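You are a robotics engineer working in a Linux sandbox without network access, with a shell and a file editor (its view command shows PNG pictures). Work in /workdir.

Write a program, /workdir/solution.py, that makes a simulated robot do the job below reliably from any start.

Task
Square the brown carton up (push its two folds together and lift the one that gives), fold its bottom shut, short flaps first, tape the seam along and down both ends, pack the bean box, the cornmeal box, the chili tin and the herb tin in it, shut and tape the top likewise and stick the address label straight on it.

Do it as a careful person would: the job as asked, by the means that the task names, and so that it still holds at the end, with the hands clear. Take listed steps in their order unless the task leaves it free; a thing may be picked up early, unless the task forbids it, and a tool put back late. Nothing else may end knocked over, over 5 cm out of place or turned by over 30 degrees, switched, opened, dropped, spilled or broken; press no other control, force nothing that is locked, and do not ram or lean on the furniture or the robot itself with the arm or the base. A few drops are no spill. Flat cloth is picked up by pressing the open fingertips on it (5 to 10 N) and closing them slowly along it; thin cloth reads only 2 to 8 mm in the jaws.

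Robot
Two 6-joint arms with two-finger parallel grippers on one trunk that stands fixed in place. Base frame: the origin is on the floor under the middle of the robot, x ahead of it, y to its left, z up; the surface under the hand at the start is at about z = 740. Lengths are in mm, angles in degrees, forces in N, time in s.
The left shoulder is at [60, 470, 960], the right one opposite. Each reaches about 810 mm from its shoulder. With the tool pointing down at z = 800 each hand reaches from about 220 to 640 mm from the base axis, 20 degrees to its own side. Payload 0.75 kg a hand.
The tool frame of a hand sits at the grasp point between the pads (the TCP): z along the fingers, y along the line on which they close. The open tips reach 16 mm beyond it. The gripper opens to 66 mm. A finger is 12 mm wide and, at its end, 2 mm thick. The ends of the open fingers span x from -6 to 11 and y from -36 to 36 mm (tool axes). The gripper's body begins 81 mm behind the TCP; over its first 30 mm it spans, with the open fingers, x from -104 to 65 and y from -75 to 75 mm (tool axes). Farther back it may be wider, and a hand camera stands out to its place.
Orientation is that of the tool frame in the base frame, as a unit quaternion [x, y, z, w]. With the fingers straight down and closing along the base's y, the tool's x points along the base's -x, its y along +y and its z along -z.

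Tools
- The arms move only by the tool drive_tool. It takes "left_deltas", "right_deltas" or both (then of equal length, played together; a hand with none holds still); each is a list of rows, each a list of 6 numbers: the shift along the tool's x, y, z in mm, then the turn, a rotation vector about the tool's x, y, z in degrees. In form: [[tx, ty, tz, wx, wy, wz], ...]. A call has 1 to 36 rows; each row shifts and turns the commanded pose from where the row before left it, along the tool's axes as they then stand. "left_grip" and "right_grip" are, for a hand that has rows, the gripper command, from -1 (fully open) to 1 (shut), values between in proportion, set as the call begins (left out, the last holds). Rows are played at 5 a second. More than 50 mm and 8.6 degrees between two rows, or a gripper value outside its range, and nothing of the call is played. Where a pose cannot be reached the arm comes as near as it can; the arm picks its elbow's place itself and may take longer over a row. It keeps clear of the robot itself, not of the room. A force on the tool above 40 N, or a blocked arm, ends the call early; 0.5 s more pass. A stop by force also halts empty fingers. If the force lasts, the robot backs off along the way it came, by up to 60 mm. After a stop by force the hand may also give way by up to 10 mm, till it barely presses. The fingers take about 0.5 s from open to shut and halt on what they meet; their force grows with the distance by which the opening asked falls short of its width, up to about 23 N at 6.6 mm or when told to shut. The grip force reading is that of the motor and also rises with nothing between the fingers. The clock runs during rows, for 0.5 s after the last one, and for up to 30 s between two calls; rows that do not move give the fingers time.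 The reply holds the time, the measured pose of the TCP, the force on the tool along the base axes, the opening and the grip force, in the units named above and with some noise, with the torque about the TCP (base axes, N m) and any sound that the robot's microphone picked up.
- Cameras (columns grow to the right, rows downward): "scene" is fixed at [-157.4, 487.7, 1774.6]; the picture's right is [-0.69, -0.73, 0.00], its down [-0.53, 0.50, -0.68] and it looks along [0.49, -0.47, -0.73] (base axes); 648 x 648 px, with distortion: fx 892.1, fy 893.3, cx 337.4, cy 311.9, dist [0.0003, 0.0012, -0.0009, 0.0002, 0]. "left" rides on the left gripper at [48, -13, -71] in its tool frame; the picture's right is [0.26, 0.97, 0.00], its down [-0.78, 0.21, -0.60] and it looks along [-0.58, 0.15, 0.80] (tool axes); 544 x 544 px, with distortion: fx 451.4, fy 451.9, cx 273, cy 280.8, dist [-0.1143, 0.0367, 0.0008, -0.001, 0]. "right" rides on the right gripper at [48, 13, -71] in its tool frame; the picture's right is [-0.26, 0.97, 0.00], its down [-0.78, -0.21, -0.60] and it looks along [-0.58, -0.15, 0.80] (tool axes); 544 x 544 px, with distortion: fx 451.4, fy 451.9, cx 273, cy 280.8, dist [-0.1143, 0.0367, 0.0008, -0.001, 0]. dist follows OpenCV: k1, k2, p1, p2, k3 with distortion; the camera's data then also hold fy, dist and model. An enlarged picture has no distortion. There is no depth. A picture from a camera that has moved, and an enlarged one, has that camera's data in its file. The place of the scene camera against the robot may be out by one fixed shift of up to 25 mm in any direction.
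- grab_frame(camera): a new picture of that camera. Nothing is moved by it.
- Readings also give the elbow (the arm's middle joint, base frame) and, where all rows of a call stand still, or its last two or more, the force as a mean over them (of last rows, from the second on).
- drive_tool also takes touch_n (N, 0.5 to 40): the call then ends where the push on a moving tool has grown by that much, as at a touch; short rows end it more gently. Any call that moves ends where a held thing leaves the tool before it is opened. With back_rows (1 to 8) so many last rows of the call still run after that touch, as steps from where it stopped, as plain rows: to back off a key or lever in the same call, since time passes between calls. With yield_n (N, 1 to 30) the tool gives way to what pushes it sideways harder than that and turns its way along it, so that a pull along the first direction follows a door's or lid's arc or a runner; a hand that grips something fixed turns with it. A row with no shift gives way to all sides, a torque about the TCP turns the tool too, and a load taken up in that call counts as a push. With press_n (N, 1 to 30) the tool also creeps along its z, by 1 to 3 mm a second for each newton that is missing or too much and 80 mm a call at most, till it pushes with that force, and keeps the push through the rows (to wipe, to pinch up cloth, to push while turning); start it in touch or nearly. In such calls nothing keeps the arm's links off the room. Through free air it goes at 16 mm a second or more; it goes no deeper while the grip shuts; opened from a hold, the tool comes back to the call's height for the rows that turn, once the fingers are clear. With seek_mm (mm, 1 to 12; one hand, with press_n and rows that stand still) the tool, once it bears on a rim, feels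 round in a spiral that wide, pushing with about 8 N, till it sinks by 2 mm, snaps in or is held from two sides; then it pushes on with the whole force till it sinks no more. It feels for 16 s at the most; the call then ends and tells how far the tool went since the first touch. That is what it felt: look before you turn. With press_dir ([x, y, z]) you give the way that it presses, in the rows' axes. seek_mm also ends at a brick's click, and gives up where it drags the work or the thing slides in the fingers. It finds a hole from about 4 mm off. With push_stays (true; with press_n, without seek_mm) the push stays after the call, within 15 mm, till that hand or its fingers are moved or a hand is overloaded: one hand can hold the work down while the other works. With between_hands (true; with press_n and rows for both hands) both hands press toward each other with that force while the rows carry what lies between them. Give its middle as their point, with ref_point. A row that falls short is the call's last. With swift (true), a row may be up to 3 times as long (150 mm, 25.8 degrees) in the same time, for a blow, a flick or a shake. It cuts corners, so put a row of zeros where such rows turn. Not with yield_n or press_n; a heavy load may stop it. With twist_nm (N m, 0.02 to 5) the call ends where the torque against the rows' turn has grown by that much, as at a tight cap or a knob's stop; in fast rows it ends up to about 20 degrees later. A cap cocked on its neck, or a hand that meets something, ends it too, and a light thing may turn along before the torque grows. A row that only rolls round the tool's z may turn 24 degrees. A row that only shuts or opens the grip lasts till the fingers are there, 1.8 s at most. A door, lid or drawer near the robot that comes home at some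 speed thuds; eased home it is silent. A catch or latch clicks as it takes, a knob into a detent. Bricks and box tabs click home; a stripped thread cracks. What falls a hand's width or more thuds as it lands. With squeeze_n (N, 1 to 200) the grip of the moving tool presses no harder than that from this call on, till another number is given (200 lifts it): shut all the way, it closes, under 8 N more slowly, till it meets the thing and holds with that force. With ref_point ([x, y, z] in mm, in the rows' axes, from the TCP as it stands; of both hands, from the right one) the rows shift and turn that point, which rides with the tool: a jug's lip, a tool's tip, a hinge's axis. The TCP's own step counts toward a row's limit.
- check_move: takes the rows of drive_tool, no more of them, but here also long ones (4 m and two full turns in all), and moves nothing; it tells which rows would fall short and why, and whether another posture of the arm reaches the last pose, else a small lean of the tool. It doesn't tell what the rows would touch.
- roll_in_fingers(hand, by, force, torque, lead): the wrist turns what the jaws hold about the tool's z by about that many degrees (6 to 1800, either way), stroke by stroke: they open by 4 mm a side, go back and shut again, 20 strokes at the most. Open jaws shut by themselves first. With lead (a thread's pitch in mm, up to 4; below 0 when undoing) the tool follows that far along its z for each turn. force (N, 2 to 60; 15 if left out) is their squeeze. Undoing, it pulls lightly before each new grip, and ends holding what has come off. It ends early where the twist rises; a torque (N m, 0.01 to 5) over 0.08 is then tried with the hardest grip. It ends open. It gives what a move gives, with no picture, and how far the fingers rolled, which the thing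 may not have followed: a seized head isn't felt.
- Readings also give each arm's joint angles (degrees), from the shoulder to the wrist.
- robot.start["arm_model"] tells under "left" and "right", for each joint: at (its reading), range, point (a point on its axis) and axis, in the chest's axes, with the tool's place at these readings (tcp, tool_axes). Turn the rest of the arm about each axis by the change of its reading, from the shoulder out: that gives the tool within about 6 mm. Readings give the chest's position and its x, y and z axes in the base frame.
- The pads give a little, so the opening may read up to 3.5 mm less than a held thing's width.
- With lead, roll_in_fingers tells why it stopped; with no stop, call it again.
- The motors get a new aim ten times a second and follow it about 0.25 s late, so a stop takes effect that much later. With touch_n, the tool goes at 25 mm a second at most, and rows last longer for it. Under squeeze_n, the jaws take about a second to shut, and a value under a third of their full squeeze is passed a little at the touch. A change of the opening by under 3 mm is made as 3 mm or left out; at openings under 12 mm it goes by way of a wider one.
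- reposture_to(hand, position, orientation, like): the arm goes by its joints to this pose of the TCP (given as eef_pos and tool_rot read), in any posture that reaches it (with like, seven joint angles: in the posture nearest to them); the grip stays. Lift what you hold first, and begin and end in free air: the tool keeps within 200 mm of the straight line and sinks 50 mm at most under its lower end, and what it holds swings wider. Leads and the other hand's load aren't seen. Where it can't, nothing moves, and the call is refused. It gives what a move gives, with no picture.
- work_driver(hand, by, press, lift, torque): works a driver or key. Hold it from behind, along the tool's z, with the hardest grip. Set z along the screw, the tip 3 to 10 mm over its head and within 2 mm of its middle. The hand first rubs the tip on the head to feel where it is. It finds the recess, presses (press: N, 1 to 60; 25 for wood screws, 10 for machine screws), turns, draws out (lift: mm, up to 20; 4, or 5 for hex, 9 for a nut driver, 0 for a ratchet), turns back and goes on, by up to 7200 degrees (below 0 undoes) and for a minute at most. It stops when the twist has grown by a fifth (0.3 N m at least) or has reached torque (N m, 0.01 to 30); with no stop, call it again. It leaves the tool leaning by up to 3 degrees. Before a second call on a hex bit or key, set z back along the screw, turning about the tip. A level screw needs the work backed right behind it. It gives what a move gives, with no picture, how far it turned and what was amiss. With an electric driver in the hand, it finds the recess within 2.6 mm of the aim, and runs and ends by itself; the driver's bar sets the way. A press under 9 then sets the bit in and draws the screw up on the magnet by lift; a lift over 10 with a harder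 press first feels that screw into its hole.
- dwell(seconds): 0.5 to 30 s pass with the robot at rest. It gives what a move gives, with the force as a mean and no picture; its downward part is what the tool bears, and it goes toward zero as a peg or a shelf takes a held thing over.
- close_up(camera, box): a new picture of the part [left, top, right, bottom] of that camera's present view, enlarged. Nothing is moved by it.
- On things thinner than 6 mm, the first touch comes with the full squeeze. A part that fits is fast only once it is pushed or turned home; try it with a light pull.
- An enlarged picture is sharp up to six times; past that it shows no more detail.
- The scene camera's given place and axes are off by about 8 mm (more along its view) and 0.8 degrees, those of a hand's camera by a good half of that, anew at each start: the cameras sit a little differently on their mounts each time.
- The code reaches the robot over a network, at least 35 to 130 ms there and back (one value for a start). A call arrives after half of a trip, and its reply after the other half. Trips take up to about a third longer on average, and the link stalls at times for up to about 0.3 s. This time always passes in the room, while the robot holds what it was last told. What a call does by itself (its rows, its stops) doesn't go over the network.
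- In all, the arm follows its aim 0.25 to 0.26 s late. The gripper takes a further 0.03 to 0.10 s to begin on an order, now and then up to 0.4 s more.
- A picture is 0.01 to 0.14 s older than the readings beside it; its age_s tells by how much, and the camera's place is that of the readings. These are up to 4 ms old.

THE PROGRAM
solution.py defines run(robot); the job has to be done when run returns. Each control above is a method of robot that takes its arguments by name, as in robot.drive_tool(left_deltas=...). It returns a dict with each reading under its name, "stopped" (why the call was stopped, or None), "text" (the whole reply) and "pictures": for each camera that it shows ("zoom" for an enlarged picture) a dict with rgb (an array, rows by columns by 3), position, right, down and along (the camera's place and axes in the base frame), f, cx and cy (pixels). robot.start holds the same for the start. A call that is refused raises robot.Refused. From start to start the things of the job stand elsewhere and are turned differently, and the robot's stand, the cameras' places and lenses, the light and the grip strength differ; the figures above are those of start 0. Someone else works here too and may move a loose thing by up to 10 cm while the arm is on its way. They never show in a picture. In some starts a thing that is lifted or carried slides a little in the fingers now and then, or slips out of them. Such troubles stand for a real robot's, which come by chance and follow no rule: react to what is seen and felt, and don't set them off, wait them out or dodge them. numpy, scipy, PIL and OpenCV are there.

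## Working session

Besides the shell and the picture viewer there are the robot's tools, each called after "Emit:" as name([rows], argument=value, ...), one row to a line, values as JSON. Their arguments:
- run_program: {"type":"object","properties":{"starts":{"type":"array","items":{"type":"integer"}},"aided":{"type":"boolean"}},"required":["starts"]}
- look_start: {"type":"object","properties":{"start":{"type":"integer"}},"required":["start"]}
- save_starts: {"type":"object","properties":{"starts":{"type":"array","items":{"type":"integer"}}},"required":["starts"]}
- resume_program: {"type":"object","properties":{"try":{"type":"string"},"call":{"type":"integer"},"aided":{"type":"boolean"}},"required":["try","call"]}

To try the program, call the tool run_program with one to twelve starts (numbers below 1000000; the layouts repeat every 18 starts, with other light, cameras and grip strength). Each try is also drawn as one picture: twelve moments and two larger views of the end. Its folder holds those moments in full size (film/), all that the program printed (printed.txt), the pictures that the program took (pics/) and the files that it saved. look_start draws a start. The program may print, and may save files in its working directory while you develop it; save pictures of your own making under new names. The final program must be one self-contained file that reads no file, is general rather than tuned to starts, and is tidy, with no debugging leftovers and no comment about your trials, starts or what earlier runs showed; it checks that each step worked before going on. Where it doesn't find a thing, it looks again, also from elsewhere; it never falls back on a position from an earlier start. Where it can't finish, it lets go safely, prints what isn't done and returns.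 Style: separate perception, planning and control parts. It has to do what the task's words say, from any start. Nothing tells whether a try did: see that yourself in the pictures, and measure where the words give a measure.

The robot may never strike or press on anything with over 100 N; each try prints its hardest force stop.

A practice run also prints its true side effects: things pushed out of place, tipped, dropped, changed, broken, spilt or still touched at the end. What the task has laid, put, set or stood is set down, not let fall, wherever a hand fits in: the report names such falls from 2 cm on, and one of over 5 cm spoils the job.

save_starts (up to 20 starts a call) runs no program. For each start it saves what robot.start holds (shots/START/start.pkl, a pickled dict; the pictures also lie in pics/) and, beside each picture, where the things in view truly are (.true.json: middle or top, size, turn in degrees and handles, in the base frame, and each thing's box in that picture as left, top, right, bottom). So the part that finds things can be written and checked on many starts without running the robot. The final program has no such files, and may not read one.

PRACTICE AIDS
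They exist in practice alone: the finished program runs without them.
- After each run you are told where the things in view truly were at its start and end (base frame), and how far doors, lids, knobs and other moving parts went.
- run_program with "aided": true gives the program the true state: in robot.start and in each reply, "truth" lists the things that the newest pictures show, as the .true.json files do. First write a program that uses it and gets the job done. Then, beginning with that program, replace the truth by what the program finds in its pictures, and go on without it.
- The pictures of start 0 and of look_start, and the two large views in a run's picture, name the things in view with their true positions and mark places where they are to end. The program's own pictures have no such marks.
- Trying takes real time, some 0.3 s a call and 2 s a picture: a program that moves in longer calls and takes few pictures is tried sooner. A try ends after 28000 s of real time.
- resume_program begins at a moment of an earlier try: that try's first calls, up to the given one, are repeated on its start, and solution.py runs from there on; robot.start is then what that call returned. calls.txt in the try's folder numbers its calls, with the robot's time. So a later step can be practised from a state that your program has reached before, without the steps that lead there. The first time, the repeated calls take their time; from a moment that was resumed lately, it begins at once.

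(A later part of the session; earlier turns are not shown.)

```bash
cd /workdir && cat parts/55_moves.py parts/57_choices.py parts/60_control.py
```

```text
# ======================================================================================================================
# Planning: tool poses for each kind of move
# ======================================================================================================================

def tip_at(point, R, offset=(0, 0, 0)):
    """The tool pose that puts the shut fingers' tip, or a point at an offset from it, on a point."""
    return Pose(point - R @ (FINGERTIP + offset), R)


def pressing(pose, force):
    return Push(pose, np.asarray(force, float), pose @ FINGERTIP)


def gazes(hand, target, azimuth, tilt, distance):
    """Tool poses that show a target to the hand's camera from about one direction, each with its cost."""
    for swing, nod, farther, roll in itertools.product((0, -25, 25), (0, -12, 12, 24), (0, -60, 60), range(0, 360, 30)):
        along = lean(rot(Z, azimuth + swing) @ X, tilt + nod)
        camera = Pose(target - along * (distance + farther), axes(along, x=rot(Z, roll) @ X) @ rot(X, -8))
        yield abs(swing) + 2 * abs(nod) + abs(farther) / 2, camera @ camera_mount(hand).inv()


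def goods_grasp(turn, slant, depth):
    """The hand across a box or tin, in that thing's frame, slanted along it."""
    return tip_at(Z * (GOODS_HEIGHT - depth), rot(Z, turn) @ rot(Y, slant) @ axes(-Z, y=Y))


def hover(grasp):
    """Short of a grasp, where the hand's camera shows the thing between the fingers."""
    return grasp @ Pose((30, 0, -90))


def flat_drag(spot, along, turn):
    """The shut right hand upright on the flat carton, at a place between its folds."""
    return tip_at(spot @ vec(0, along, 2 * CARD), spot.R @ axes(lean(Y, 6), x=rot(Z, turn) @ X))


def fold_stop(spot, corner):
    """The shut left hand with its tip on the table against the left fold; it leans out as the wall rises."""
    R = spot.R @ axes(lean(-Y, np.interp(corner, (40, 85), (27, 42))), x=-X)
    return tip_at(spot @ vec(0, HALF_LENGTH + 2, 1), R)


def right_fold(spot, corner):
    return spot @ vec(0, -HALF_LENGTH - 2 * HALF_WIDTH * cosd(corner), CARD + 2 * HALF_WIDTH * sind(corner))


def fold_hook(spot, corner):
    """The open right hand with its outer finger behind the right fold."""
    hang = np.interp(corner, (12, 45), (0, 6))
    return tip_at(right_fold(spot, corner) - Z * hang, spot.R @ axes(lean(Y, 15), x=-X), (0, -FULL_OPENING / 2, 0))


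def top_drag(spot, corner):
    """The open right hand with its inner fingertip on the lying tube's upper wall."""
    R = spot.R @ axes(lean(Y, np.interp(corner, (88, 108), (4, -4))), x=-X)
    return tip_at(right_fold(spot, corner) + spot.R @ vec(0, 63, CARD), R, (0, FULL_OPENING / 2 + 1, 0))


def flap_pinch(tube):
    """The right hand on the lying tube's right short flap, in the carton's frame."""
    R = axes(-Z * sind(38) + Y * cosd(38), y=X)
    return tip_at(tube.pose.inv() @ (tube.hinge(NEAR) @ vec(0, 0, FLAP - 18)), R)


def turning_up(tube, goal):
    """Frames that take the carton from lying to standing. Its far edge stays on the table while its weight would skew it."""
    middle, frames = Pose(-Z * WALL / 2), []
    first, last = (tube.pose @ middle).p, (goal.pose @ middle).p
    for share in np.linspace(0, 1, 13)[1:]:
        R = rot(Z, share * wrap(goal.pose.yaw - tube.pose.yaw)) @ tube.pose.R @ rot(X, 90 * share)
        frame = Pose(first + share * (last - first), R) @ middle.inv()
        lowest = np.vstack(Carton(frame, tube.corner).solids())[:, 2].min()
        frames.append(frame.moved(Z * (TABLE + np.interp(share, (0.65, 0.85), (-1, 15)) - lowest)))
    return frames


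def finger_back(point, toward, angle, overhang, roll):
    """The shut hand, leaning toward a level direction, with its lower finger's back on a point short of the tip."""
    R = axes(lean(toward, angle), x=roll * np.cross(toward, Z))
    under = -unit(toward) * cosd(angle) - Z * sind(angle)
    return tip_at(point - under * (FINGER_SLOPE * overhang + 2), R, (0, 0, -overhang))


def flap_pull(carton, side, angle, sense, roll, depth, slant=46):
    """The hand that draws a flap toward itself, inward (sense 1) or outward (-1): over its edge, then on its face."""
    hinge = carton.hinge(side)
    flap = hinge @ Pose(R=rot(Y, -sense * angle))
    toward = rot(Z, np.interp(angle, (50, 90), (-15, 0)) * (side == NEAR)) @ (sense * hinge.x)
    if angle <= 62:
        return finger_back(flap @ vec(2 * sense, 0, FLAP) - Z * depth, toward, slant, 25, roll)
    return finger_back(flap @ vec(sense, 0, FLAP - 25) - Z * depth, toward,
                       np.interp(angle, (62, 90, 120), (slant, 30, 5)), 0, roll)


def flap_push(carton, side, angle, depth):
    """The hand that pushes a long flap shut from outside."""
    along, roll = (-40, 1) if side == LEFT else (25, -1)
    edge = carton.hinge(side) @ Pose(R=rot(Y, -angle)) @ vec(2, 0, FLAP) + carton.pose.x * along
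    return finger_back(edge - Z * depth, -carton.hinge(side).x, np.interp(angle, (0, 30, 60, 85), (86, 78, 72, 66)),
                       np.interp(angle, (0, 50, 85), (25, 22, 12)), roll)


def short_flap_hold(carton, height):
    """The open right hand with one fingertip on each short flap."""
    R = carton.pose.R @ rot(Z, 10) @ axes(lean(X, 22), x=Y)
    return tip_at(carton.pose @ vec(46, -27, height), R, (0, np.sign(R[2, 1]) * (FULL_OPENING / 2 + 1), 0))


def straddle(carton, along, height, azimuth=-30):
    """The open left hand with one fingertip on each long flap."""
    toward = carton.pose.R @ rot(Z, azimuth) @ X
    return tip_at(carton.pose @ vec(along, 0, CARD / 2 + height), axes(lean(toward, 45), x=-toward), (5.5, 0, 0))


# The tool in the gun's frame: as it takes the handle, and once the lifted gun has swung down as far as the hand lets it.
GUN_GRASP = Pose((-184, 32.6, -9), axes(lean(X, 24), x=-X))
GUN_HELD = Pose((-184, 32.6, -7), axes(lean(X, 35), x=-X))
GUN_WEIGHT, GUN_CENTRE, ROLLER = 4.4, vec(-120, 45, 0), 12.0


def gun_at(carton, along, height, pitch, force=(0, 0)):
    """The hand that holds the roller on the seam's line, the handle raised by pitch from the near end's side.

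    force is the roller's push along the seam and upward. The gun rocks in the fingers under it, so the hand turns on by as much.
    """
    gun = carton.pose @ Pose((along, 0, height), axes(-Y, x=X * cosd(pitch) - Z * sind(pitch)))
    hand, push = gun @ GUN_HELD, carton.pose.R @ vec(force[0], 0, force[1])
    torque = (np.cross(gun.p - hand.p, push) + np.cross(gun @ GUN_CENTRE - hand.p, GUN_WEIGHT * Z)) @ hand.z / 1000
    return Push(hand.turned(hand.z, np.sign(torque) * np.interp(abs(torque), (0, 0.55, 1.3), (0, 3.5, 17))), push, gun.p)


def wall_clamp(spot, hand, gap, roll):
    """The shut hand with its tip low on a long wall of the carton that stands on a spot; roll turns it about itself."""
    out = SIDE[hand] * Y
    R = spot.R @ axes(-out * cosd(12) - Z * sind(12), x=X * sind(roll) - Z * cosd(roll))
    return tip_at(spot @ (out * (HALF_WIDTH + CARD + gap) + Z * (FLAP + 13)), R)


def label_pinch(frame, along, height):
    """The left hand on the label's free end, closing across its faces; frame lies amid the label."""
    return tip_at(frame @ vec(along, 0, height), frame.R @ rot(Y, 36) @ rot(Z, -15) @ axes(X, y=Z))
# ======================================================================================================================
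# Planning: where the work is done
# ======================================================================================================================

Sites = namedtuple("Sites", "flat tube station")


def gap_between(blocks, others):
    balls = np.vstack([block.balls(10) for block in blocks])
    return min((other.distance(balls[:, :3]) - balls[:, 3]).min() for other in others)


def rate_squaring(spaces, flat, tube):
    """How well the carton can be opened from one spot and bent over and picked up at another."""
    lying = Carton.lying(tube, 90)
    runs = (("left", [fold_stop(flat, 2), fold_stop(flat, 45), fold_stop(tube, 88)]),
            ("right", [fold_hook(flat, 2), fold_hook(flat, 45), fold_hook(tube, 88), top_drag(tube, 90), top_drag(tube, 135)]),
            ("right", [lying.pose @ flap_pinch(lying)]))
    shapes = Carton.lying(flat, 2).blocks() + Carton.lying(tube, 135).blocks()
    return min(gap_between(shapes, spaces["left"].blocks), *(spaces[hand].rate(poses) for hand, poses in runs))


def rate_station(spaces, spot):
    """How well the standing carton can be shut, taped and turned over on a spot."""
    top, bottom = (Carton.standing(spot, 90, (0,) * 4, upright) for upright in (True, False))
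    turn = (12, 90, 0), (0, 90, 0), (0, 180, 110), (0, 270, 0), (12, 270, 0)
    runs = [(hand, [wall_clamp(spot.moved(Z * rise), hand, gap, roll) for gap, roll, rise in turn]) for hand in HANDS]
    for carton in (top, bottom):
        runs += [("left", [straddle(carton, -65, 0)]), ("left", [flap_push(carton, LEFT, angle, 0) for angle in (0, 40, 85)]),
                 ("right", [flap_push(carton, RIGHT, angle, 0) for angle in (0, 40, 85)]),
                 ("right", [gun_at(carton, *place).pose for place in ((125, -55, 88), (110, 15, 60), (-110, 15, 70))])]
    return min(gap_between(top.body(), spaces["left"].blocks), *(spaces[hand].rate(poses) for hand, poses in runs))


def choose_sites(spaces, found):
    """The spots for the flat carton, the lying tube and the standing carton that leave the arms most room."""
    def merit(flat, tube):
        effort = 0 if flat is found else 6 + norm(flat.p - level(395, -120, TABLE).p) / 30 + abs(flat.yaw) / 5
        return min(rate_squaring(spaces, flat, tube), 12) - effort - abs(tube.p[1] + 200) / 20

    flats = [level(x, y, TABLE, yaw) for x in (385, 400, 415) for y in (-200, -175, -150, -120, -90) for yaw in (0, -8)]
    pairs = [(flat, flat.moved(flat.y * (y - flat.p[1]))) for flat in flats + [found] * int(abs(found.yaw) < 13)
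             for y in (-180, -200, -220) if y < flat.p[1] + 5]
    stations = [level(x, y, TABLE, yaw) for x in (380, 390) for y in (-100, -115, -130, -145, -160) for yaw in (-8, -2)]
    station = max(stations, key=lambda spot: min(rate_station(spaces, spot), 15) - abs(spot.p[1] + 115) / 20)
    return Sites(*max(pairs, key=lambda pair: merit(*pair)), station)


def working_room(sites, found):
    """Blocks on the table that have to be free of goods."""
    room = [Box(found.blend(sites.flat, share), (-140, -275, 0), (140, 125, 50)) for share in np.linspace(0, 1, 4)]
    room += [Box(sites.flat, (-40, 0, 0), (40, HALF_LENGTH + 130, 50)), Box(sites.tube, (-140, -150, 0), (140, HALF_LENGTH + 65, 50))]
    return room + [Box(sites.station, (-160, -125, 0), (160, 125, 50)), Box(sites.station, (-55, 0, 0), (55, HALF_WIDTH + 135, 50))]


def free_places(scene, name, room):
    """Spots on the bare table where a box or tin stands clear of the room and of all else, the nearest first."""
    kind, now = GOODS[name], scene.spots[name]
    length, width = kind.blocks[0][1][:2]
    rim = rectangle(length, width, GOODS_HEIGHT / 2)[::10]
    spots = [level(x, y, TABLE, yaw) for x, y in scene.bare[scene.bare.sum(1) % 20 == 0]
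             for yaw in (range(0, 180, 30) if kind.period else [0])]
    points = np.array([spot @ rim for spot in spots])
    free = cKDTree(scene.bare).query(points[..., :2])[0].max(1) < 7.5
    free &= points[..., 0].min(1) > 285
    for blocks, margin in ((room, 2), (scene.blocks((name, "table", "flat carton")), 32)):
        for block in blocks:
            free &= block.distance(points).min(1) > margin
    return sorted(itertools.compress(spots, free), key=lambda spot: norm(spot.p - now.p) + abs(wrap(spot.yaw - now.yaw, 180)) / 2)


def rate_pick(space, grasp):
    return space.rate([hover(grasp), grasp.ahead(-40), grasp, grasp.moved(Z * 70)], 12)


def goods_grasps(name, slants=(0, 12, -12, 24, -24, 36, -36)):
    return [goods_grasp(turn, slant, 20) for slant in slants for turn in range(0, 360, GOODS[name].period or 30)]


def plan_shift(spaces, name, spot, places):
    """A hand, its grasp and the first of the places that it can take a box or tin to; None if there is none."""
    rated = [(rate_pick(spaces[hand], spot @ grasp), hand, grasp) for grasp in goods_grasps(name) for hand in HANDS]
    options = [option for option in rated if option[0] > 6] or [option for option in rated if option[0] > -2]
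    for place in places if options else ():
        for (_, hand, grasp), turn in itertools.product(options, range(0, 360, GOODS[name].period or 90)):
            turned, chain = place.turned(Z, turn), spaces[hand].arm.chain
            first, last = chain.solve(spot @ grasp), chain.solve(turned @ grasp)
            if slack(last) > 3 and abs(last[5] - first[5]) < 150 and rate_pick(spaces[hand], turned @ grasp) > 9:
                return hand, grasp, turned
    return None


def within_reach(space, places, grasps):
    """Those of the places where a hand can take a thing with one of the grasps."""
    return (place for place in places if any(rate_pick(space, place @ grasp) > 9 for grasp in grasps))
# ======================================================================================================================
# Control
# ======================================================================================================================

Push = namedtuple("Push", "pose force point")
Load = namedtuple("Load", "balls weight centre")


class Stopped(Trouble):
    """The robot ended a move early."""


class Arm:
    """One arm: its calibration, where it is meant to be, and the command that gets its soft joints there."""

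    GIVE = vec(0.77, 0.29, 0.29, 0.85, 0.45, 1.0)
    SAG = vec(0, 0.135, 0.16, 0.85, 0.55, 1.0)
    FRICTION = vec(0.2, 0.43, 0.44, 0.22, 0.1, 0.3)

    def __init__(self, hand):
        self.hand = hand
        self.nominal, self.chain = Chain(hand), Chain(hand)
        self.offsets, self.mount = np.zeros(6), Pose()
        self.q = self.command = self.load = None
        self.opening = FULL_OPENING
        self.strain, self.lead, self.trim = np.zeros((3, 6))
        self.adrift = True

    @property
    def aim(self):
        return self.chain.pose(self.q)

    def tool_balls(self, opening=None):
        balls = gripper_balls(self.hand, self.opening if opening is None else opening)
        return balls if self.load is None else np.r_[balls, self.load.balls]

    def waypoint(self, goal, before):
        """Joint angles and the strain beyond them for a Pose, a Push or a posture."""
        if isinstance(goal, np.ndarray):
            return np.r_[goal, np.zeros(6)]
        q = self.chain.solve(goal.pose if isinstance(goal, Push) else goal, np.sign(before[4]))
        if slack(q) < -3:
            raise Trouble(f"a pose is out of the {self.hand} arm's reach")
        strain = self.GIVE * self.chain.torques(q, goal.force, goal.point) if isinstance(goal, Push) else np.zeros(6)
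        return np.r_[q, strain]

    def between(self, first, last, straight, count):
        """Waypoints after the first up to the last, along a straight line of the tool or of the joints."""
        shares = np.arange(1, count + 1) / count
        points = first + shares[:, None] * (last - first)
        if straight:
            start, end = self.chain.pose(first[:6]), self.chain.pose(last[:6])
            points[:, :6] = [self.waypoint(start.blend(end, share), first)[:6] for share in shares]
        return points

    def setting(self, q):
        """The joint command that holds a true posture against the weight of the arm and of its load."""
        sag = self.SAG * self.chain.own_weight(q)
        if self.load is not None:
            sag += self.GIVE * self.chain.torques(q, -self.load.weight * Z, self.chain.pose(q) @ self.load.centre)
        return q - self.offsets - sag + self.trim

    def order(self, point):
        """Takes a waypoint on as the aim; gives the pose to command, with a lead against the joints' friction."""
        self.lead = np.clip(self.lead + 4 * (point[:6] - self.q), -self.FRICTION, self.FRICTION)
        self.q, self.strain = point[:6], point[6:]
        return self.nominal.pose(self.setting(self.q) + self.strain + self.lead)

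    def row_to(self, command):
        step = self.command.inv() @ command
        self.command = command
        return np.r_[step.p, rotvec(step.R)].tolist()


class Hands:
    """Moves both arms in calibrated coordinates and keeps the newest readings."""

    ROWS, ROW_SHIFT, ROW_TURN = 36, 48.0, 8.3

    def __init__(self, robot):
        self.robot, self.reply = robot, robot.start
        self.arms = {hand: Arm(hand) for hand in HANDS}
        self.sounds = ""
        for hand in HANDS:
            self.adopt(hand)

    def joints_read(self, hand):
        return np.delete(vec(*self.reply[hand + "_joint angles"]), 2)

    def joints(self, hand):
        return self.joints_read(hand) + self.arms[hand].offsets

    def pose(self, hand):
        return self.arms[hand].chain.pose(self.joints(hand))

    def force(self, hand):
        return vec(*self.reply[hand + "_ft_force"])

    def opening(self, hand):
        return self.reply[hand + "_opening"]

    def call(self, tool, **arguments):
        try:
            self.reply = getattr(self.robot, tool)(**arguments)
        except self.robot.Refused as refusal:
            raise Trouble(f"{tool} was refused: {refusal}") from refusal
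        self.sounds += str(self.reply.get("heard") or "") + " "
        return self.reply

    def adopt(self, hand):
        """Goes on from where the arm is read to be, when its command is not known."""
        arm = self.arms[hand]
        arm.q, arm.command, arm.adrift = self.joints(hand), arm.nominal.pose(self.joints_read(hand)), True
        arm.strain, arm.lead, arm.trim = np.zeros((3, 6))

    def anchor(self, hand, q=None):
        """Goes by the joints to a posture in free air, which also makes the command known again."""
        arm = self.arms[hand]
        q = arm.q if q is None else q
        setting = arm.setting(q)
        command = arm.nominal.pose(setting)
        self.call("reposture_to", hand=hand, position=command.p.tolist(), like=np.insert(setting, 2, 0).tolist(),
                  orientation=Rotation.from_matrix(command.R).as_quat().tolist())
        arm.q, arm.command, arm.adrift = q, command, False
        arm.strain, arm.lead = np.zeros((2, 6))

    def move(self, goals, step=30.0, turn=6.0, hold=0, opening=None, **options):
        """Takes each named hand through its goals, both in step: straight to a Pose or Push, by joints to a posture.

        A row goes no farther than step and turn; hold adds still rows; opening gives hands a new opening at the start.
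        """
        goals = {hand: way if isinstance(way, list) else [way] for hand, way in goals.items()}
        tracks = {hand: [np.r_[self.arms[hand].q, self.arms[hand].strain]] for hand in goals}
        for leg in range(max(map(len, goals.values()))):
            legs, count = {}, 1
            for hand, way in goals.items():
                arm, goal, first = self.arms[hand], way[min(leg, len(way) - 1)], tracks[hand][-1]
                legs[hand] = first, arm.waypoint(goal, first), not isinstance(goal, np.ndarray)
                probe = np.r_[[first], arm.between(*legs[hand], 4)]
                poses = [arm.chain.pose(point[:6] + point[6:]) for point in probe]
                shift, angle = 4 * np.max([a.gap(b) for a, b in zip(poses, poses[1:])], 0)
                swing = 4 * np.abs(np.diff(probe[:, :6], axis=0)).max()
                count = max(count, int(np.ceil(max(shift / step, angle / turn, swing / 12) - 0.01)))
            for hand in goals:
                tracks[hand] += list(self.arms[hand].between(*legs[hand], count))
        for hand, track in tracks.items():
            if np.abs(np.diff(np.array(track)[:, :6], axis=0)).max() > 60:
                raise Trouble(f"the {hand} wrist would have to turn over on the way")
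        self.play({hand: track[1:] + track[-1:] * hold for hand, track in tracks.items()}, opening or {}, options)

    def play(self, tracks, opening, options):
        rows = {hand: [] for hand in tracks}
        for points in zip(*tracks.values()):
            orders = {hand: self.arms[hand].order(point) for hand, point in zip(tracks, points)}
            sizes = [vec(*self.arms[hand].command.gap(order)) / (self.ROW_SHIFT, self.ROW_TURN)
                     for hand, order in orders.items()]
            for parts in range(int(np.max(sizes)) + 1, 0, -1):
                for hand, order in orders.items():
                    rows[hand].append(self.arms[hand].row_to(self.arms[hand].command.blend(order, 1 / parts)))
        for hand, width in opening.items():
            self.arms[hand].opening = width
            options[hand + "_grip"] = 1 - 2 * width / FULL_OPENING
        for start in range(0, len(next(iter(rows.values()))), self.ROWS):
            reply = self.call("drive_tool", **{hand + "_deltas": rows[hand][start:start + self.ROWS] for hand in rows},
                              **options)
            why = reply["stopped"] or next((key for key in reply if "out of reach" in key), None)
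            if why:
                for hand in tracks:
                    self.adopt(hand)
                raise Stopped(why)
        if "press_n" in options:
            for hand in tracks:
                self.adopt(hand)

    def grip(self, hand, width, **options):
        """Opens or shuts a hand where it is; gives the opening reached."""
        arm = self.arms[hand]
        self.play({hand: [np.r_[arm.q, arm.strain]] * 4}, {hand: width}, options)
        return self.opening(hand)

    def withdraw(self, hand, shift):
        """Shifts a hand from where it is read to be."""
        self.move({hand: self.pose(hand).moved(shift)})

    def settle(self, *hands):
        """Takes out what the joints fall short by in free air."""
        for _ in range(2):
            errors = {hand: self.joints(hand) - self.arms[hand].q for hand in hands}
            if all(self.pose(hand).gap(self.arms[hand].aim)[0] < 1.2 for hand in hands):
                return
            for hand, error in errors.items():
                arm, off = self.arms[hand], np.abs(error) > 0.08
                arm.trim = np.clip(arm.trim - 0.8 * error * off, -1, 1)
                arm.lead = np.where(off, -np.sign(error) * arm.FRICTION, arm.lead)
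            self.move({hand: self.arms[hand].q for hand in hands}, hold=1)
```

```bash
cd /workdir && cat parts/65_skills.py parts/70_job.py
```

```text
# ======================================================================================================================
# Skills: perception, planning and control joined
# ======================================================================================================================

PARKED = vec(-10, -20, 120, 0, 60, 0)
OVERVIEWS = {"left": [(27, 8, 84, -20, 104, -48), (33, 16, 75, 14, 110, 20), (28, 42, 31, 26, 106, 81),
                      (46, 40, 36, 25, 109, 69), (42, 41, 37, 25, 86, 86)],
             "right": [(-37, 15, 73, 2, 113, -23), (-6, 16, 75, -3, 114, -22), (18, 21, 68, 8, 115, 5),
                       (56, 35, 45, -24, 110, -85)]}
# Postures that differ in every joint while the camera stays on the table.
CALIBRATION_POSTURES = {
    "left": [(-6, 32, 86, 66, 98, 57), (45, 45, 30, 27, 69, 43), (21, 38, 63, 47, 76, 130), (31, -26, 157, 131, 28, 24),
             (28, 40, 31, 4, 116, -94), (93, 36, 74, -66, 94, -107), (74, 50, 55, -91, 48, -119),
             (91, -2, 123, -70, 53, -147), (78, 62, 38, -75, 84, -18), (54, 24, 105, 165, 15, -103)],
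    "right": [(27, 47, 65, 67, 76, 55), (39, 46, 30, 28, 103, 19), (75, 54, 48, -52, 101, 59), (76, 7, 148, -91, 80, 23),
              (66, 58, 43, -76, 107, -62), (74, 15, 128, -100, 54, -158), (87, 48, 47, -57, 79, -160),
              (-30, 10, 127, 66, 63, -116), (-17, 19, 125, 79, 72, -83), (17, -25, 136, 86, 20, 47)]}
# Where each kind of thing is sought: the middle of a square and half its side.
SEARCH = {**dict.fromkeys(GOODS, (level(450, 100, TABLE), 330)), "label": (level(500, 120, TABLE), 220),
          "tape gun": (level(540, -580, TABLE), 240), "flat carton": (level(400, -160, TABLE), 250)}


class Worker:
    """Moves about the scene, looks at it and carries small things."""

    def __init__(self, robot):
        self.hands, self.scene = Hands(robot), Scene()
        self.arms = self.hands.arms
        self.casts = dict.fromkeys(HANDS, np.zeros(2))

    def space(self, hand, without=(), opening=None):
        return Space(self.arms[hand], self.scene.blocks(without), self.arms[OTHER[hand]], opening)

    def spaces(self, without=()):
        """The room of each arm while the other one is out of its way."""
        return {hand: Space(self.arms[hand], self.scene.blocks(without), opening=GRASP_OPENING) for hand in HANDS}

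    def travel(self, hand, goal, opening=None, without=()):
        """Goes round all that is in the way to a tool pose or a posture."""
        arm = self.arms[hand]
        q = arm.chain.solve(goal) if isinstance(goal, Pose) else goal
        if slack(q) < -1:
            raise Trouble(f"a pose is out of the {hand} arm's reach")
        if arm.adrift:
            self.hands.anchor(hand)
        way = self.space(hand, without, opening).route(q)
        self.hands.move({hand: way}, step=40, turn=7.5, opening=None if opening is None else {hand: opening})

    def park(self, *hands):
        for hand in hands:
            if np.abs(self.arms[hand].q - PARKED).max() > 5:
                self.travel(hand, PARKED)

    def snap(self, hand):
        picture = self.hands.robot.grab_frame(camera=hand)["pictures"][hand]
        view = View(picture, hand, self.hands.joints_read(hand), self.hands.opening(hand))
        view.cast = self.casts[hand]
        view.place(self.hands.pose(hand), self.arms[hand].mount)
        other = self.arms[OTHER[hand]]
        centres, radii = other.chain.balls(self.hands.joints(other.hand), other.tool_balls())
        view.hide(centres[0], radii)
        return view

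    def look(self, hand, target, azimuth, tilt, distance):
        """A view of a point from about one direction, in the handiest posture that has room."""
        arm, space, options = self.arms[hand], self.space(hand, opening=FULL_OPENING), []
        for cost, pose in gazes(hand, target, azimuth, tilt, distance):
            q = arm.chain.solve(pose)
            if slack(q) > 4:
                options.append((cost + norm((q - arm.q) * (1, 1, 1, 0.5, 0.5, 0.4)) / 4, q))
        for _, q in sorted(options, key=lambda option: option[0]):
            if space.clearances(q)[0] > Space.MARGIN:
                self.travel(hand, q, FULL_OPENING)
                return self.snap(hand)
        raise Trouble(f"the {hand} hand has no room to look from")

    def tour(self, postures):
        """Views from each hand's postures, one hand after the other."""
        views = []
        for hand in HANDS:
            self.park(OTHER[hand])
            for q in postures[hand]:
                self.travel(hand, vec(*q), FULL_OPENING)
                views.append(self.snap(hand))
        return views

    def survey(self):
        """Calibrates arms and cameras on the marks of the scene, and finds all the things."""
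        views = self.tour({hand: OVERVIEWS[hand] + CALIBRATION_POSTURES[hand] for hand in HANDS})
        self.park("right")
        errors, marks = calibrate(views)
        tops = marks[np.abs(marks[:, 2] - TABLE - GOODS_HEIGHT - 1) < 9, 2]
        rise = Z * (np.median(tops) - TABLE - GOODS_HEIGHT if len(tops) > 10 else 0)
        for hand, arm in self.arms.items():
            arm.offsets, arm.mount = errors[hand]
            arm.q, arm.chain.shoulder = arm.q + arm.offsets, arm.chain.shoulder - rise
            own = [view for view in views if view.hand == hand]
            self.casts[hand] = np.median([np.median(view.chroma()[view.open > 0], 0) for view in own], 0)
            for view in own:
                view.cast = self.casts[hand]
                view.place(arm.chain.pose(view.joints + arm.offsets), arm.mount)
        for name, kind in KINDS.items():
            self.scene.spots[name] = find(views, kind, *SEARCH[name]) or self.seek(name)
        self.scene.fixed, self.scene.bare = [find_leaflet(marks - rise)], bare_places(views)

    def seek(self, name):
        """Looks the table over for a thing."""
        for postures in (OVERVIEWS, CALIBRATION_POSTURES):
            spot = find(self.tour(postures), KINDS[name], *SEARCH[name])
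            if spot is not None:
                return spot
        raise Trouble(f"the {name} is not to be seen")

    def relocate(self, hand, name):
        """Finds a thing again that is not where it was last seen."""
        last = self.scene.spots[name]
        view = self.look(hand, last.p, -45 * SIDE[hand], 12, 400)
        self.scene.spots[name] = find([view], KINDS[name], last, 170) or self.seek(name)

    def verify(self, view, name):
        """Corrects a thing's spot from a near view; raises Trouble where it has been moved."""
        spot = find([view], KINDS[name], self.scene.spots[name], 15, 12)
        if spot is None:
            self.relocate(view.hand, name)
            raise Trouble(f"the {name} was not where it had been")
        self.scene.spots[name] = spot
        return spot

    def pick(self, hand, name, grasp):
        """Lifts a box or tin off the table; grasp is the tool's pose in its frame."""
        self.travel(hand, hover(self.scene.spots[name] @ grasp), FULL_OPENING)
        pose = self.verify(self.snap(hand), name) @ grasp
        self.hands.move({hand: pose.ahead(-40)}, opening={hand: GRASP_OPENING})
        self.hands.settle(hand)
        self.hands.move({hand: pose}, step=12)
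        self.hands.grip(hand, 0, squeeze_n=12)
        self.hands.move({hand: [pose.moved(Z * 15), pose.moved(Z * 70)]}, step=15)
        body = blocks_of(GOODS[name], grasp.inv())[0]
        self.arms[hand].load, self.arms[hand].opening = Load(body.balls(), 1.2, body.pose.p), GOODS_WIDTH
        self.check_hold(hand, name)

    def check_hold(self, hand, name):
        if not GOODS_WIDTH - 8 < self.hands.opening(hand) < GOODS_WIDTH + 4:
            self.arms[hand].load = None
            self.hands.grip(hand, FULL_OPENING)
            self.relocate(hand, name)
            raise Trouble(f"the {name} is not in the hand")

    def set_down(self, hand, name, grasp, place):
        pose = place @ grasp
        self.travel(hand, pose.moved(Z * 70), without=[name])
        self.scene.spots[name] = place
        self.check_hold(hand, name)
        self.hands.move({hand: pose.moved(Z * 12)}, step=20)
        self.hands.move({hand: pose}, step=5)
        self.arms[hand].load = None
        self.hands.grip(hand, GRASP_OPENING)
        self.hands.move({hand: [pose.ahead(-40), hover(pose)]})

    def shift(self, name, places):
        """Takes a box or tin to one of the places; False if no hand can."""
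        plan = plan_shift(self.spaces([name]), name, self.scene.spots[name], places)
        if plan is None:
            return False
        hand, grasp, place = plan
        self.park(OTHER[hand])
        self.pick(hand, name, grasp)
        self.set_down(hand, name, grasp, place)
        return True

    def hand_over(self, name, hand, grasps):
        """Takes a box or tin to where a hand can get it with one of the grasps; False if that cannot be done."""
        flat = blocks_of(FLAT, self.scene.spots["flat carton"]) if "flat carton" in self.scene.spots else []
        places = free_places(self.scene, name, [Box(block.pose, -block.half - 25, block.half + 25) for block in flat])
        return self.shift(name, within_reach(self.spaces([name])[hand], places, grasps))
# ======================================================================================================================
# The job
# ======================================================================================================================

# From where the standing carton is looked at, in this order: hand, azimuth, tilt and distance.
VIEWPOINTS = [("left", -60, 55, 400), ("right", 150, 12, 350), ("right", 75, 66, 380), ("left", -80, 30, 380),
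              ("right", 40, 45, 420), ("left", -35, 45, 420)]


class Job(Worker):
    """The steps of the job, each of which checks its own outcome."""

    def __init__(self, robot):
        super().__init__(robot)
        self.sites = None

    def make_room(self):
        """Chooses where to work, and puts the goods that stand there aside."""
        found = self.scene.spots["flat carton"]
        self.sites = choose_sites(self.spaces([*GOODS, "flat carton", "table"]), found)
        room = working_room(self.sites, found)
        for _ in range(3 * len(GOODS)):
            names = [name for name in GOODS if gap_between(blocks_of(GOODS[name], self.scene.spots[name]), room) < -8]
            if not names:
                return
            if not (any(self.shift(name, free_places(self.scene, name, room)) for name in names)
                    or any(self.hand_over(name, "left", goods_grasps(name, (0, 24, -24))) for name in names)):
                break
        raise Trouble("the goods could not be put aside")

    def sight_flat(self):
        last = self.scene.spots["flat carton"]
        self.park("left")
        view = self.look("right", last @ vec(0, -HALF_WIDTH, 0), 30, 12, 420)
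        spot = find([view], FLAT, last, 130, 45) or self.seek("flat carton")
        (x, y, yaw), _, _ = fit_outline([view], "brown", lambda v: Carton.lying(level(v[0], v[1], TABLE, v[2]), 2).solids(),
                                        (*spot.p[:2], spot.yaw), (8, 8, 3), (9, 6, 4, 3))
        self.scene.spots["flat carton"] = level(x, y, TABLE, yaw)
        return self.scene.spots["flat carton"]

    def place_flat(self):
        """Drags the flat carton, one end at a time, to where both hands reach its folds."""
        goal = self.sites.flat
        for _ in range(8):
            spot = self.sight_flat()
            misses = {along: norm(goal @ (Y * along) - spot @ (Y * along)) for along in (70, -220)}
            if max(misses.values()) < 14:
                return
            along = 70 if misses[70] > 14 else -220
            space = self.space("right", ["flat carton", "table"], 0)
            ways = [[flat_drag(spot.blend(goal, share), along, turn) for share in (0, 0.5, 1)] for turn in range(0, 360, 30)]
            way = max(ways, key=lambda poses: space.rate(poses) - abs(self.arms["right"].chain.solve(poses[0])[5]) / 50)
            self.travel("right", way[0].moved(Z * 40), 0)
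            self.hands.move({"right": way[0].moved(Z * 3)}, step=12)
            self.hands.move({"right": way[:1] * 5 + way[1:]}, step=10, press_n=6)
            self.hands.withdraw("right", Z * 50)
        raise Trouble("the flat carton could not be drawn into place")

    def sight_tube(self, spot):
        """Finds the lying carton, however far it is open; gives its spot and its corner's angle."""
        def build(values):
            return Carton.lying(level(*values[:2], TABLE, values[2]), values[3])

        starts = [(spot.p[0], spot.p[1] + shift, spot.yaw, corner) for corner in range(2, 136, 22) for shift in (-50, 0, 50, 100)]
        views, middle = [], spot @ vec(-30, 0, 75)
        for round_ in range(2):
            views += [self.look("right", middle, 40 + 40 * round_, 35, 400), self.look("left", middle, -55 - 25 * round_, 45, 420)]
            values = find_carton(views, build, starts, (16, 16, 5, 10))
            if values is not None:
                self.scene.spots.pop("flat carton", None)
                self.scene.carton = build(values)
                return level(*values[:2], TABLE, values[2]), max(values[3], 2)
        raise Trouble("the carton is not to be made out")

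    def lift_fold(self, spot, corner, rise):
        """Pushes the folds together and lifts the right one, rise above its middle; True if it came along."""
        hands = self.hands
        outward = {hand: spot.y * SIDE[hand] for hand in HANDS}
        starts = {"left": fold_stop(spot, corner).moved(outward["left"] * 8),
                  "right": fold_hook(spot, corner).moved(outward["right"] * 8 + Z * rise)}
        for hand, opening in (("right", FULL_OPENING), ("left", 0)):
            self.travel(hand, starts[hand].ahead(-50), opening)
        hands.move({hand: starts[hand].moved(Z * 6) for hand in HANDS}, step=12)
        hands.move({"left": pressing(starts["left"], -3 * Z), "right": starts["right"]}, step=4)
        hands.settle("right")
        stages = [(corner, 3)] + [stage for stage in ((2.1, 15), (4, 24), (10, 26), (20, 16), (32, 9), (45, 5)) if stage[0] > corner]
        hands.move({"left": [pressing(fold_stop(spot, angle), force * outward["right"] - 3 * Z) for angle, force in stages],
                    "right": [pressing(fold_hook(spot, angle).moved(Z * rise * (angle < 20)), force * outward["left"])
                              for angle, force in stages]}, step=7)
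        view = self.snap("right")
        return max((corner, 45), key=lambda angle: likeness([view], "brown", Carton.lying(spot, angle).solids())) >= 45

    def bend_over(self, spot, corner):
        """Opens the carton on, and bends it so far past square that it springs back to square; gives its spot."""
        hands, tube = self.hands, spot.moved(spot.y * ((self.sites.tube.p - spot.p) @ spot.y))
        stages = [(spot.blend(tube, share), corner + (90 - corner) * share) for share in np.linspace(0.1, 1, 10)]
        hands.move({"left": [pressing(fold_stop(*stage).moved(Z * 3), -4 * spot.y) for stage in stages],
                    "right": [pressing(fold_hook(*stage), 4 * spot.y) for stage in stages]}, step=12)
        hands.move({"right": pressing(top_drag(tube, 90), 4 * spot.y - 18 * Z)}, step=5, turn=3)
        away = fold_stop(tube, 90).ahead(-30)
        hands.move({"left": [away, away.moved(tube.y * 110 + Z * 130)]})
        hands.move({"right": [pressing(top_drag(tube, angle), np.interp(angle, (100, 135), (-18, -7)) * Z + 3 * spot.y)
                              for angle in np.linspace(94, 135, 10)]}, step=8)
        hands.call("dwell", seconds=8)
        hands.move({"right": [pressing(top_drag(tube, angle), -4 * Z) for angle in np.linspace(130, 105, 6)]
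                    + [top_drag(tube, 100).moved(Z * 50)]}, step=12)
        return tube

    def square(self):
        spot, corner = self.scene.spots["flat carton"], 2
        for rise in (1, -2, 4, 1, 7):
            if self.lift_fold(spot, corner, rise):
                spot = self.bend_over(spot, max(corner, 45))
            else:
                self.hands.move({hand: self.hands.pose(hand).ahead(-50).moved(Y * 10 * SIDE[hand]) for hand in HANDS})
            self.scene.carton = Carton.lying(spot, 90)
            spot, corner = self.sight_tube(spot)
            if corner > 80:
                return
        raise Trouble("the carton would not stay square")

    def stand(self):
        """Takes the tube by a short flap and stands it on the station, bottom up."""
        hands, tube = self.hands, self.scene.carton
        goal = Carton.standing(self.sites.station, tube.corner, (0, 0, 0, 0), False)
        pinch = flap_pinch(tube)
        self.park("left")
        self.travel("right", (tube.pose @ pinch).ahead(-50), 40)
        hands.move({"right": tube.pose @ pinch}, step=12)
        if not 0.5 < hands.grip("right", 0, squeeze_n=200) < 7:
            raise Trouble("the flap is not in the hand")
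        hands.move({"right": [frame @ pinch for frame in turning_up(tube, goal)]}, step=20)
        hands.move({"right": goal.pose @ pinch}, step=6)
        hands.grip("right", 30)
        hands.move({"right": (goal.pose @ pinch).ahead(-50)}, step=15)
        self.scene.carton = goal

    def sight_carton(self, hands=HANDS):
        """Finds the standing carton again: where it is, how square it is and how its upper flaps stand."""
        known = self.scene.carton

        def build(values):
            return Carton(level(*values[:2], known.pose.p[2], values[2]), values[3], values[4:], known.lower)

        place = vec(*known.pose.p[:2], known.pose.yaw, known.corner)
        starts = [np.r_[place, known.upper]]
        starts += [np.r_[place, known.with_flaps({side: angle}).upper] for side in range(4) for angle in (0, 45)]
        views = []
        for hand, *viewpoint in (entry for entry in VIEWPOINTS if entry[0] in hands):
            views.append(self.look(hand, known.pose.p - Z * 25, *viewpoint))
            if len(views) == 3:
                starts += [starts[0] + np.r_[x, y, np.zeros(6)] for x in (-60, 0, 60) for y in (-60, 0, 60)]
            values = find_carton(views, build, starts, (12, 12, 4, 3, 12, 12, 12, 12)) if len(views) > 1 else None
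            if values is not None:
                self.scene.carton = build(values)
                return self.scene.carton
        raise Trouble("the carton is not to be made out")

    def fold_short(self, side):
        """Bends a short flap so far in that it stays nearly shut."""
        hands, carton = self.hands, self.scene.carton
        farthest = 131 if carton.lower.any() else 138

        def pull(angle, depth):
            return flap_pull(carton, side, angle, 1, 1 if side == FAR else -1, depth, 46 if side == FAR else 42)

        first = max(carton.upper[side] - 4, -10)
        self.travel("right", pull(first, -35), 0)
        hands.move({"right": [pull(angle, np.interp(angle, (first, first + 3, 30, 60), (0, 8, 6, 2)))
                              for angle in np.r_[first, np.linspace(first + 3, farthest, 24)]]}, step=10)
        hands.call("dwell", seconds=6)
        hands.move({"right": [pull(122, 0), pull(108, 0), pull(108, -130)]})
        self.scene.carton = carton.with_flaps({side: 78})

    def fold_shorts(self):
        self.sight_carton()
        self.park("left")
        self.fold_short(FAR)
        self.sight_carton()
        self.park("left")
        self.fold_short(NEAR)
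        self.sight_carton()

    def fold_longs(self):
        """Folds the long flaps over the short ones, which the right hand holds down till the first one covers them."""
        hands, carton = self.hands, self.scene.carton

        def push(side, first, last, depth):
            return [flap_push(carton, side, angle, depth) for angle in np.linspace(first, last, int(abs(last - first) / 5) + 2)]

        self.travel("right", short_flap_hold(carton, 110), FULL_OPENING)
        self.travel("left", flap_push(carton, LEFT, carton.upper[LEFT], -25), 0)
        hands.move({"right": short_flap_hold(carton, 35)})
        hands.move({"right": short_flap_hold(carton, -6)}, step=6)
        hands.move({"left": push(LEFT, carton.upper[LEFT], 35, 6)}, step=8, hold=1)
        hands.move({"right": [short_flap_hold(carton, 40), short_flap_hold(carton, 110),
                              short_flap_hold(carton, 120).moved(-carton.pose.y * 100)]})
        hands.move({"left": push(LEFT, 35, 88, 3)}, step=10)
        self.scene.carton = carton.with_flaps({LEFT: 85})
        self.travel("right", flap_push(carton, RIGHT, carton.upper[RIGHT], -25), 0)
        hands.move({"right": push(RIGHT, carton.upper[RIGHT], 50, 6) + push(RIGHT, 55, 88, 3)}, step=8)
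        hands.call("dwell", seconds=3)
        hands.move({"left": push(LEFT, 70, 45, -5) + [flap_push(carton, LEFT, 45, -70).moved(carton.pose.y * 50)]})
        self.scene.carton = carton.with_flaps({LEFT: 60, RIGHT: 76, FAR: 88, NEAR: 88})
        self.hold_down(self.sight_carton(["left"]), -55)
        hands.move({"right": [flap_push(carton, RIGHT, 88, -35), flap_push(carton, RIGHT, 88, -70).moved(-carton.pose.y * 70)]})
        self.scene.carton = self.scene.carton.with_flaps(dict.fromkeys(range(4), 90))
        self.sight_carton(["right"])

    def hold_down(self, carton, along, azimuth=-30):
        """The left hand presses both long flaps shut, and the carton onto the table."""
        self.travel("left", straddle(carton, along, 75, azimuth).moved(carton.pose.y * 6), FULL_OPENING)
        self.hands.move({"left": [straddle(carton, along, 8, azimuth), pressing(straddle(carton, along, 0, azimuth), -22 * Z)]}, step=10)

    def take_gun(self):
        hands, spot = self.hands, self.scene.spots["tape gun"]
        spot = self.verify(self.look("right", spot @ vec(-160, 40, 40), spot.yaw, 20, 340), "tape gun")
        pose = spot.moved(Z * GUN_HEIGHT) @ GUN_GRASP
        self.travel("right", pose.ahead(-90), 48)
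        hands.settle("right")
        hands.move({"right": pose}, step=15)
        hands.grip("right", 0, squeeze_n=200)
        balls = np.vstack([block.balls() for block in blocks_of(GUN, GUN_HELD.inv() @ Pose(-Z * GUN_HEIGHT))])
        self.arms["right"].load = Load(balls, GUN_WEIGHT, GUN_HELD.inv() @ GUN_CENTRE)
        hands.move({"right": pose.moved(Z * 120)}, step=15, hold=4)
        self.arms["right"].opening, self.gun_home = hands.opening("right"), self.scene.spots.pop("tape gun")
```

```bash
cd /workdir && cat dev/stage.py dev/h.py dev/tp.py dev/exp.py; cat runs/079_start9/exp_used.txt; cat last
```

```text
"""runs stages of the Job with checkpoints; resumes by matching robot.start"""
from h import *
import glob,re
_fit=sol.fit_outline
def _logged(*a,**k):
    r=_fit(*a,**k); log('   fit',r[0],'+-',r[1],round(r[2],2)); return r
sol.fit_outline=_logged
def checkpoint(P,J,name):
    H=J.hands; r,rep=H.robot,H.reply; H.robot=None; H.reply={a:b for a,b in rep.items() if a not in('pictures','text')}
    with open(f'ck_{P.calls:04d}_{name}.pkl','wb') as f: pickle.dump((H.reply['time'],H.reply['left_joint angles']+H.reply['right_joint angles']),f); pickle.dump((P.calls,name,J.__dict__,P.truth),f)
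    H.robot,H.reply=r,rep; log(f'== CK {P.calls} before {name} t={rep["time"]}')
def begin(robot):
    s=os.getcwd().split('_start')[-1]; st=robot.start
    P=Proxy(robot); J=Job(P); name=None
    if st['time']>0:
        best=None
        for f in sorted(glob.glob(f'/workdir/runs/*_start{s}/ck_*.pkl')):
            with open(f,'rb') as fh: t,q=pickle.load(fh)
            e=abs(t-st['time'])+np.abs(vec(*q)-(st['left_joint angles']+st['right_joint angles'])).sum()
            if best is None or e<=best[0]: best=e,f
        with open(best[1],'rb') as fh: pickle.load(fh); P.calls,name,d,P.truth=pickle.load(fh)
        J.__dict__.update(d); J.hands.robot=P; J.hands.reply=st; log('resumed',best)
    P.hands=J.hands; P.scene=None
    f=f'/workdir/runs/scene_{s}.pkl'
    if 'scene' in (st.get('pictures') or {}) and st['time']==0: pickle.dump({a:b for a,b in st['pictures']['scene'].items()},open(f,'wb'))
    if os.path.exists(f): P.scene=dv.View(pickle.load(open(f,'rb')))
    return P,J,name
def report(P,J):
    K=J.scene.carton; f=J.scene.spots.get('flat carton')
    P.peek((K.pose.p-Z*40) if K else f.p-Y*60 if f else vec(400,-100,740),330); P.carton()
    if K: log('   est',K.pose.p,'yaw',round(K.pose.yaw,1),'corner',round(K.corner,1),K.upper)
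    elif f: log('   est',f.p,round(f.yaw-90,1))
def stages(robot,names,until=None,loud=()):
    P,J,first=begin(robot)
    names=names[names.index(first) if first else 0:]
    for n in names:
        if n!=first and n!='survey': P.quiet=True; J.hands.call('dwell',seconds=0.5); checkpoint(P,J,n)
        if n==until: break
        P.quiet=n not in loud
        try: getattr(J,n)() if isinstance(n,str) else n(P,J)
        except Trouble as e: log('TROUBLE',n,e,[f'{f.name}:{f.lineno}' for f in traceback.extract_tb(e.__traceback__)[1:]]); report(P,J); break
        report(P,J)
    return P,J
"""dev harness: logging proxy, checkpoints, scene peeks"""
import pickle, os, sys, time, traceback
from sol import *
import sol, dv
np.set_printoptions(precision=1,suppress=True,linewidth=220)
log=dv.log
CAL11={'left':([-.44,-.64,.27,1.09,-.04,-.37],[3.6,.3,-9.4,-.29,.27,.17]),'right':([.62,-.01,-.62,-1.81,.6,-1.71],[-.4,.06,-1.04,-.41,-.11,-.24])}
class Proxy:
    dry=False
    def __init__(s,robot,calls=0):
        s.r=robot; s.calls=calls; s.start=robot.start; s.Refused=robot.Refused; s.truth={}; s.hands=None; s.quiet=False; s.n=0; s.scene=None; s.tag=''; s.fresh={}; s.note(robot.start)
        with open('replies.pkl','ab') as fh: pickle.dump((calls,{a:b for a,b in robot.start.items() if a not in('pictures','text')}),fh)
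    def note(s,r):
        if r.get('pictures'): s.fresh={t['name']:t for t in r.get('truth') or []}; s.truth.update(s.fresh)
    def __getattr__(s,name):
        if name.startswith('__'): raise AttributeError(name)
        def f(**k):
            r=getattr(s.r,name)(**k); s.calls+=1; s.note(r); H=s.hands
            with open('replies.pkl','ab') as fh: pickle.dump((s.calls,{a:b for a,b in r.items() if a not in('pictures','text')}),fh)
            if name in('drive_tool',) and H and not s.quiet:
                H.reply=r
                for h in HANDS:
                    if h+'_deltas' in k:
                        m=H.pose(h); a=H.arms[h].aim
                        log(f"#{s.calls} {h[0]}",m.p.round().astype(int),'e',m.p-a.p,'F',H.force(h).round().astype(int),'op',r[h+'_opening'],'q',H.joints(h).astype(int),r.get('heard') or '')
            if r.get('stopped'): log('  STOP',s.calls,r['stopped'][:160])
            for x in r:
                if 'out of reach' in x: log('  OOR',s.calls,str(r[x])[:160])
            for c,p in (r.get('pictures') or {}).items():
                s.n+=1; nm=f'v{s.n:03d}_{s.tag or k.get("camera")}'; s.tag=''
                cv2.imwrite(nm+'.jpg',p['rgb'][:,:,::-1],[1,92])
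                if k.get('camera')!='scene' and H:
                    pickle.dump(dict(pic=p,truth=r.get('truth'),r={a:b for a,b in H.reply.items() if a not in('pictures','truth','text')},cam=k.get('camera'),cal={h:(a.offsets,a.mount,a.chain.shoulder) for h,a in H.arms.items()}),open(nm+'.pkl','wb'))
            return r
        return f
    def peek(s,c,rad=250,tag='s'):
        v=s.scene; u=v.project(c); w=min(324,rad*v.K[0,0]/np.linalg.norm(c-v.pose.p)); u=np.clip(u,w,648-w); s.tag=tag
        s.close_up(camera='scene',box=[int(b) for b in(u[0]-w,u[1]-w,u[0]+w,u[1]+w)])
    def carton(s):
        t=s.truth.get('brown carton',{})
        log('   carton',t.get('centre'),t.get('yaw'),t.get('tilt'),'in',s.truth.get('brown carton inside',{}).get('top'),' '.join(f"{''.join(w[0] for w in k[13:].replace('back','k').split()[:2])}={v['now']:.0f}" for k,v in sorted(s.truth.items()) if 'now' in v))
    def show(s,*names):
        for k,t in s.fresh.items():
            if any(n in k for n in names): log('   ',k,t.get('centre'),t.get('yaw'),t.get('tilt'),t.get('foot_top_z'))
def rig(robot,resume=None):
    """bench for start 11 with its known calibration"""
    P=Proxy(robot,resume[1] if resume else 0); P.scene=dv.View(pickle.load(open('/workdir/shots/11/start.pkl','rb'))['pictures']['scene'])
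    H=Hands(P); P.hands=H
    for h,a in H.arms.items():
        a.offsets=vec(*CAL11[h][0]); a.mount=nudge(vec(*CAL11[h][1])); a.chain.shoulder=a.chain.shoulder-Z*3; H.adopt(h); a.opening=H.opening(h)
    return P,H
O=Pose()
ROOM=[Box(O,(200,-900,600),(900,900,740)),Box(O,(-400,-700,0),(190,700,830)),Box(Pose((590,-220,740),rot(Y,25)),(0,-240,0),(100,240,330))]
def travel(H,h,T,blocks,**k):
    a=H.arms[h]; q=a.chain.solve(T) if isinstance(T,Pose) else T
    if slack(q)<0: raise Trouble(f'unreachable {h} {T.p} {q}')
    if a.adrift: H.anchor(h)
    H.move({h:Space(a,ROOM+blocks,H.arms[OTHER[h]]).route(q)},step=38,turn=7,**k)
from stage import *
def held(slant,x=-184,z=-7): return Pose((x,32.6,z),axes(lean(X,slant),x=-X))
def gun_true(P,K):
    t=P.truth['red tape gun']; c=vec(*t['centre']); d=vec(*t['handles'][0])-c
    return c,d
def glog(P,J,tag=''):
    H=J.hands; t=P.truth['red tape gun']; T=H.pose('right'); c=T.inv()@vec(*t['centre']); h=T.inv()@vec(*t['handles'][0]); d=c-h
    slant=np.degrees(np.arctan2(d[2],-d[0])); rock=np.degrees(np.arcsin(d[1]/norm(d)))-11
    gx=unit(rot(unit(vec(d[0],0,d[2])*1),0)@vec(d[0],0,d[2])); gx,gy=gx*cosd(rock)+Y*sind(rock),Y*cosd(rock)-gx*sind(rock)
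    roller=T@(h+gx*234.6-gy*32.6); K=J.scene.carton
    log(f'  {tag} slant {slant:.0f} rock {rock:.0f} roller',K.pose.inv()@roller,'tilt',t['tilt'],'e',T.p-H.arms['right'].aim.p,'Mz %.2f'%(vec(*H.reply['right_moment'])@T.z),'F',H.force('right').round(),H.opening('right'),H.sounds.split(),P.truth['brown carton inside']['top'][:2]); H.sounds=''
def wound(K,place,Hd,wind,force):
    G=gun_at(K,*place); T=G@Hd
    return Push(T.turned(G.z,wind),K.pose.R@vec(*force),G.p)
from tp import *
def run(robot):
    P,J,n=begin(robot); P.quiet=True
    H=J.hands; K=J.scene.carton; H.sounds=''
    def at(x,z,t,f=0,tilt=0):
        p=gun_at(K,x,z,t,(0,-f)); return p._replace(pose=p.pose.turned(K.pose.x,tilt,p.point))
    def go(*pl,step=5):
        H.move({'right':at(*pl)},step=step,turn=2,hold=1); P.peek(K.pose.p+Z*60+X*pl[0]*.7,200); glog(P,J,str(pl))
    go(75,35,76,step=15); H.settle('right'); go(75,20,76); go(75,14,76,10)
    for x in(62,50,38,25): go(x,14,76,10)
    go(20,14,76,10,3); go(-5,14,76,10,3); go(-10,14,76,10,-3); go(-35,14,76,10,-3); go(-40,14,76,10,-5); go(-65,14,76,10,-5); go(-70,14,76,10,0)
    for x in(-85,-97,-108): go(x,14,76,10)
    go(-30,14,76,10); go(40,14,76,10); go(40,60,76)
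from tp import *
def tape(P,J):
    H=J.hands; K=J.scene.carton; H.sounds=''
    def go(*pl,step=5):
        H.move({'right':[gun_at(K,*p) for p in pl]},step=step,turn=2,hold=1); P.peek(K.pose.p+Z*60+X*pl[-1][0]*.7,260); glog(P,J,str(pl[-1]))
    J.travel('right',gun_at(K,160,-56,88).pose); H.settle('right')
    go((140,-56,88)); go((125.5,-56,88,(-6.5,0)))
    for z in(-42,-28,-14,-2): go((125.5,z,87,(-6.5,0)))
    go((134,0,86),(134,36,80),(106,36,58),step=10); go((106,14,55,(0,-11)))
    for x in(90,70,30): go((x,14,np.interp(x,(-105,105),(70,55)),(0,-11)))
    H.move({'left':[straddle(K,-55,30),straddle(K,-55,70).moved(K.pose.y*150)]})
    for x in(-40,-85,-106): go((x,14,np.interp(x,(-105,105),(70,55)),(0,-11)))
    go((-106,40,70),step=10); P.carton()
NAMES=['fold_longs','take_gun','tape','end']
Job.tape=lambda J: tape(J.hands.robot,J)
def run(robot):
    P,J=stages(robot,NAMES,'end',())
#!/bin/bash
# last [cols size [files]]: print log of newest run and montage
d=$(ls -dt /workdir/runs/* | head -1); [ -n "$R" ] && d=/workdir/runs/$R; echo $d; cd $d; cut -c1-${W:-200} log.txt | tail -${N:-60}; tail -5 printed.txt | cut -c1-300
if [ -n "$1" ]; then c=$1; s=$2; shift; shift; /workdir/py -c "import cv2,numpy;cv2.imwrite('/workdir/pics/a.jpg',numpy.zeros((8,8),numpy.uint8))"; /workdir/py /workdir/dev/mont.py $c $s ${@:-v*.jpg} 2>/dev/null; fi
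```

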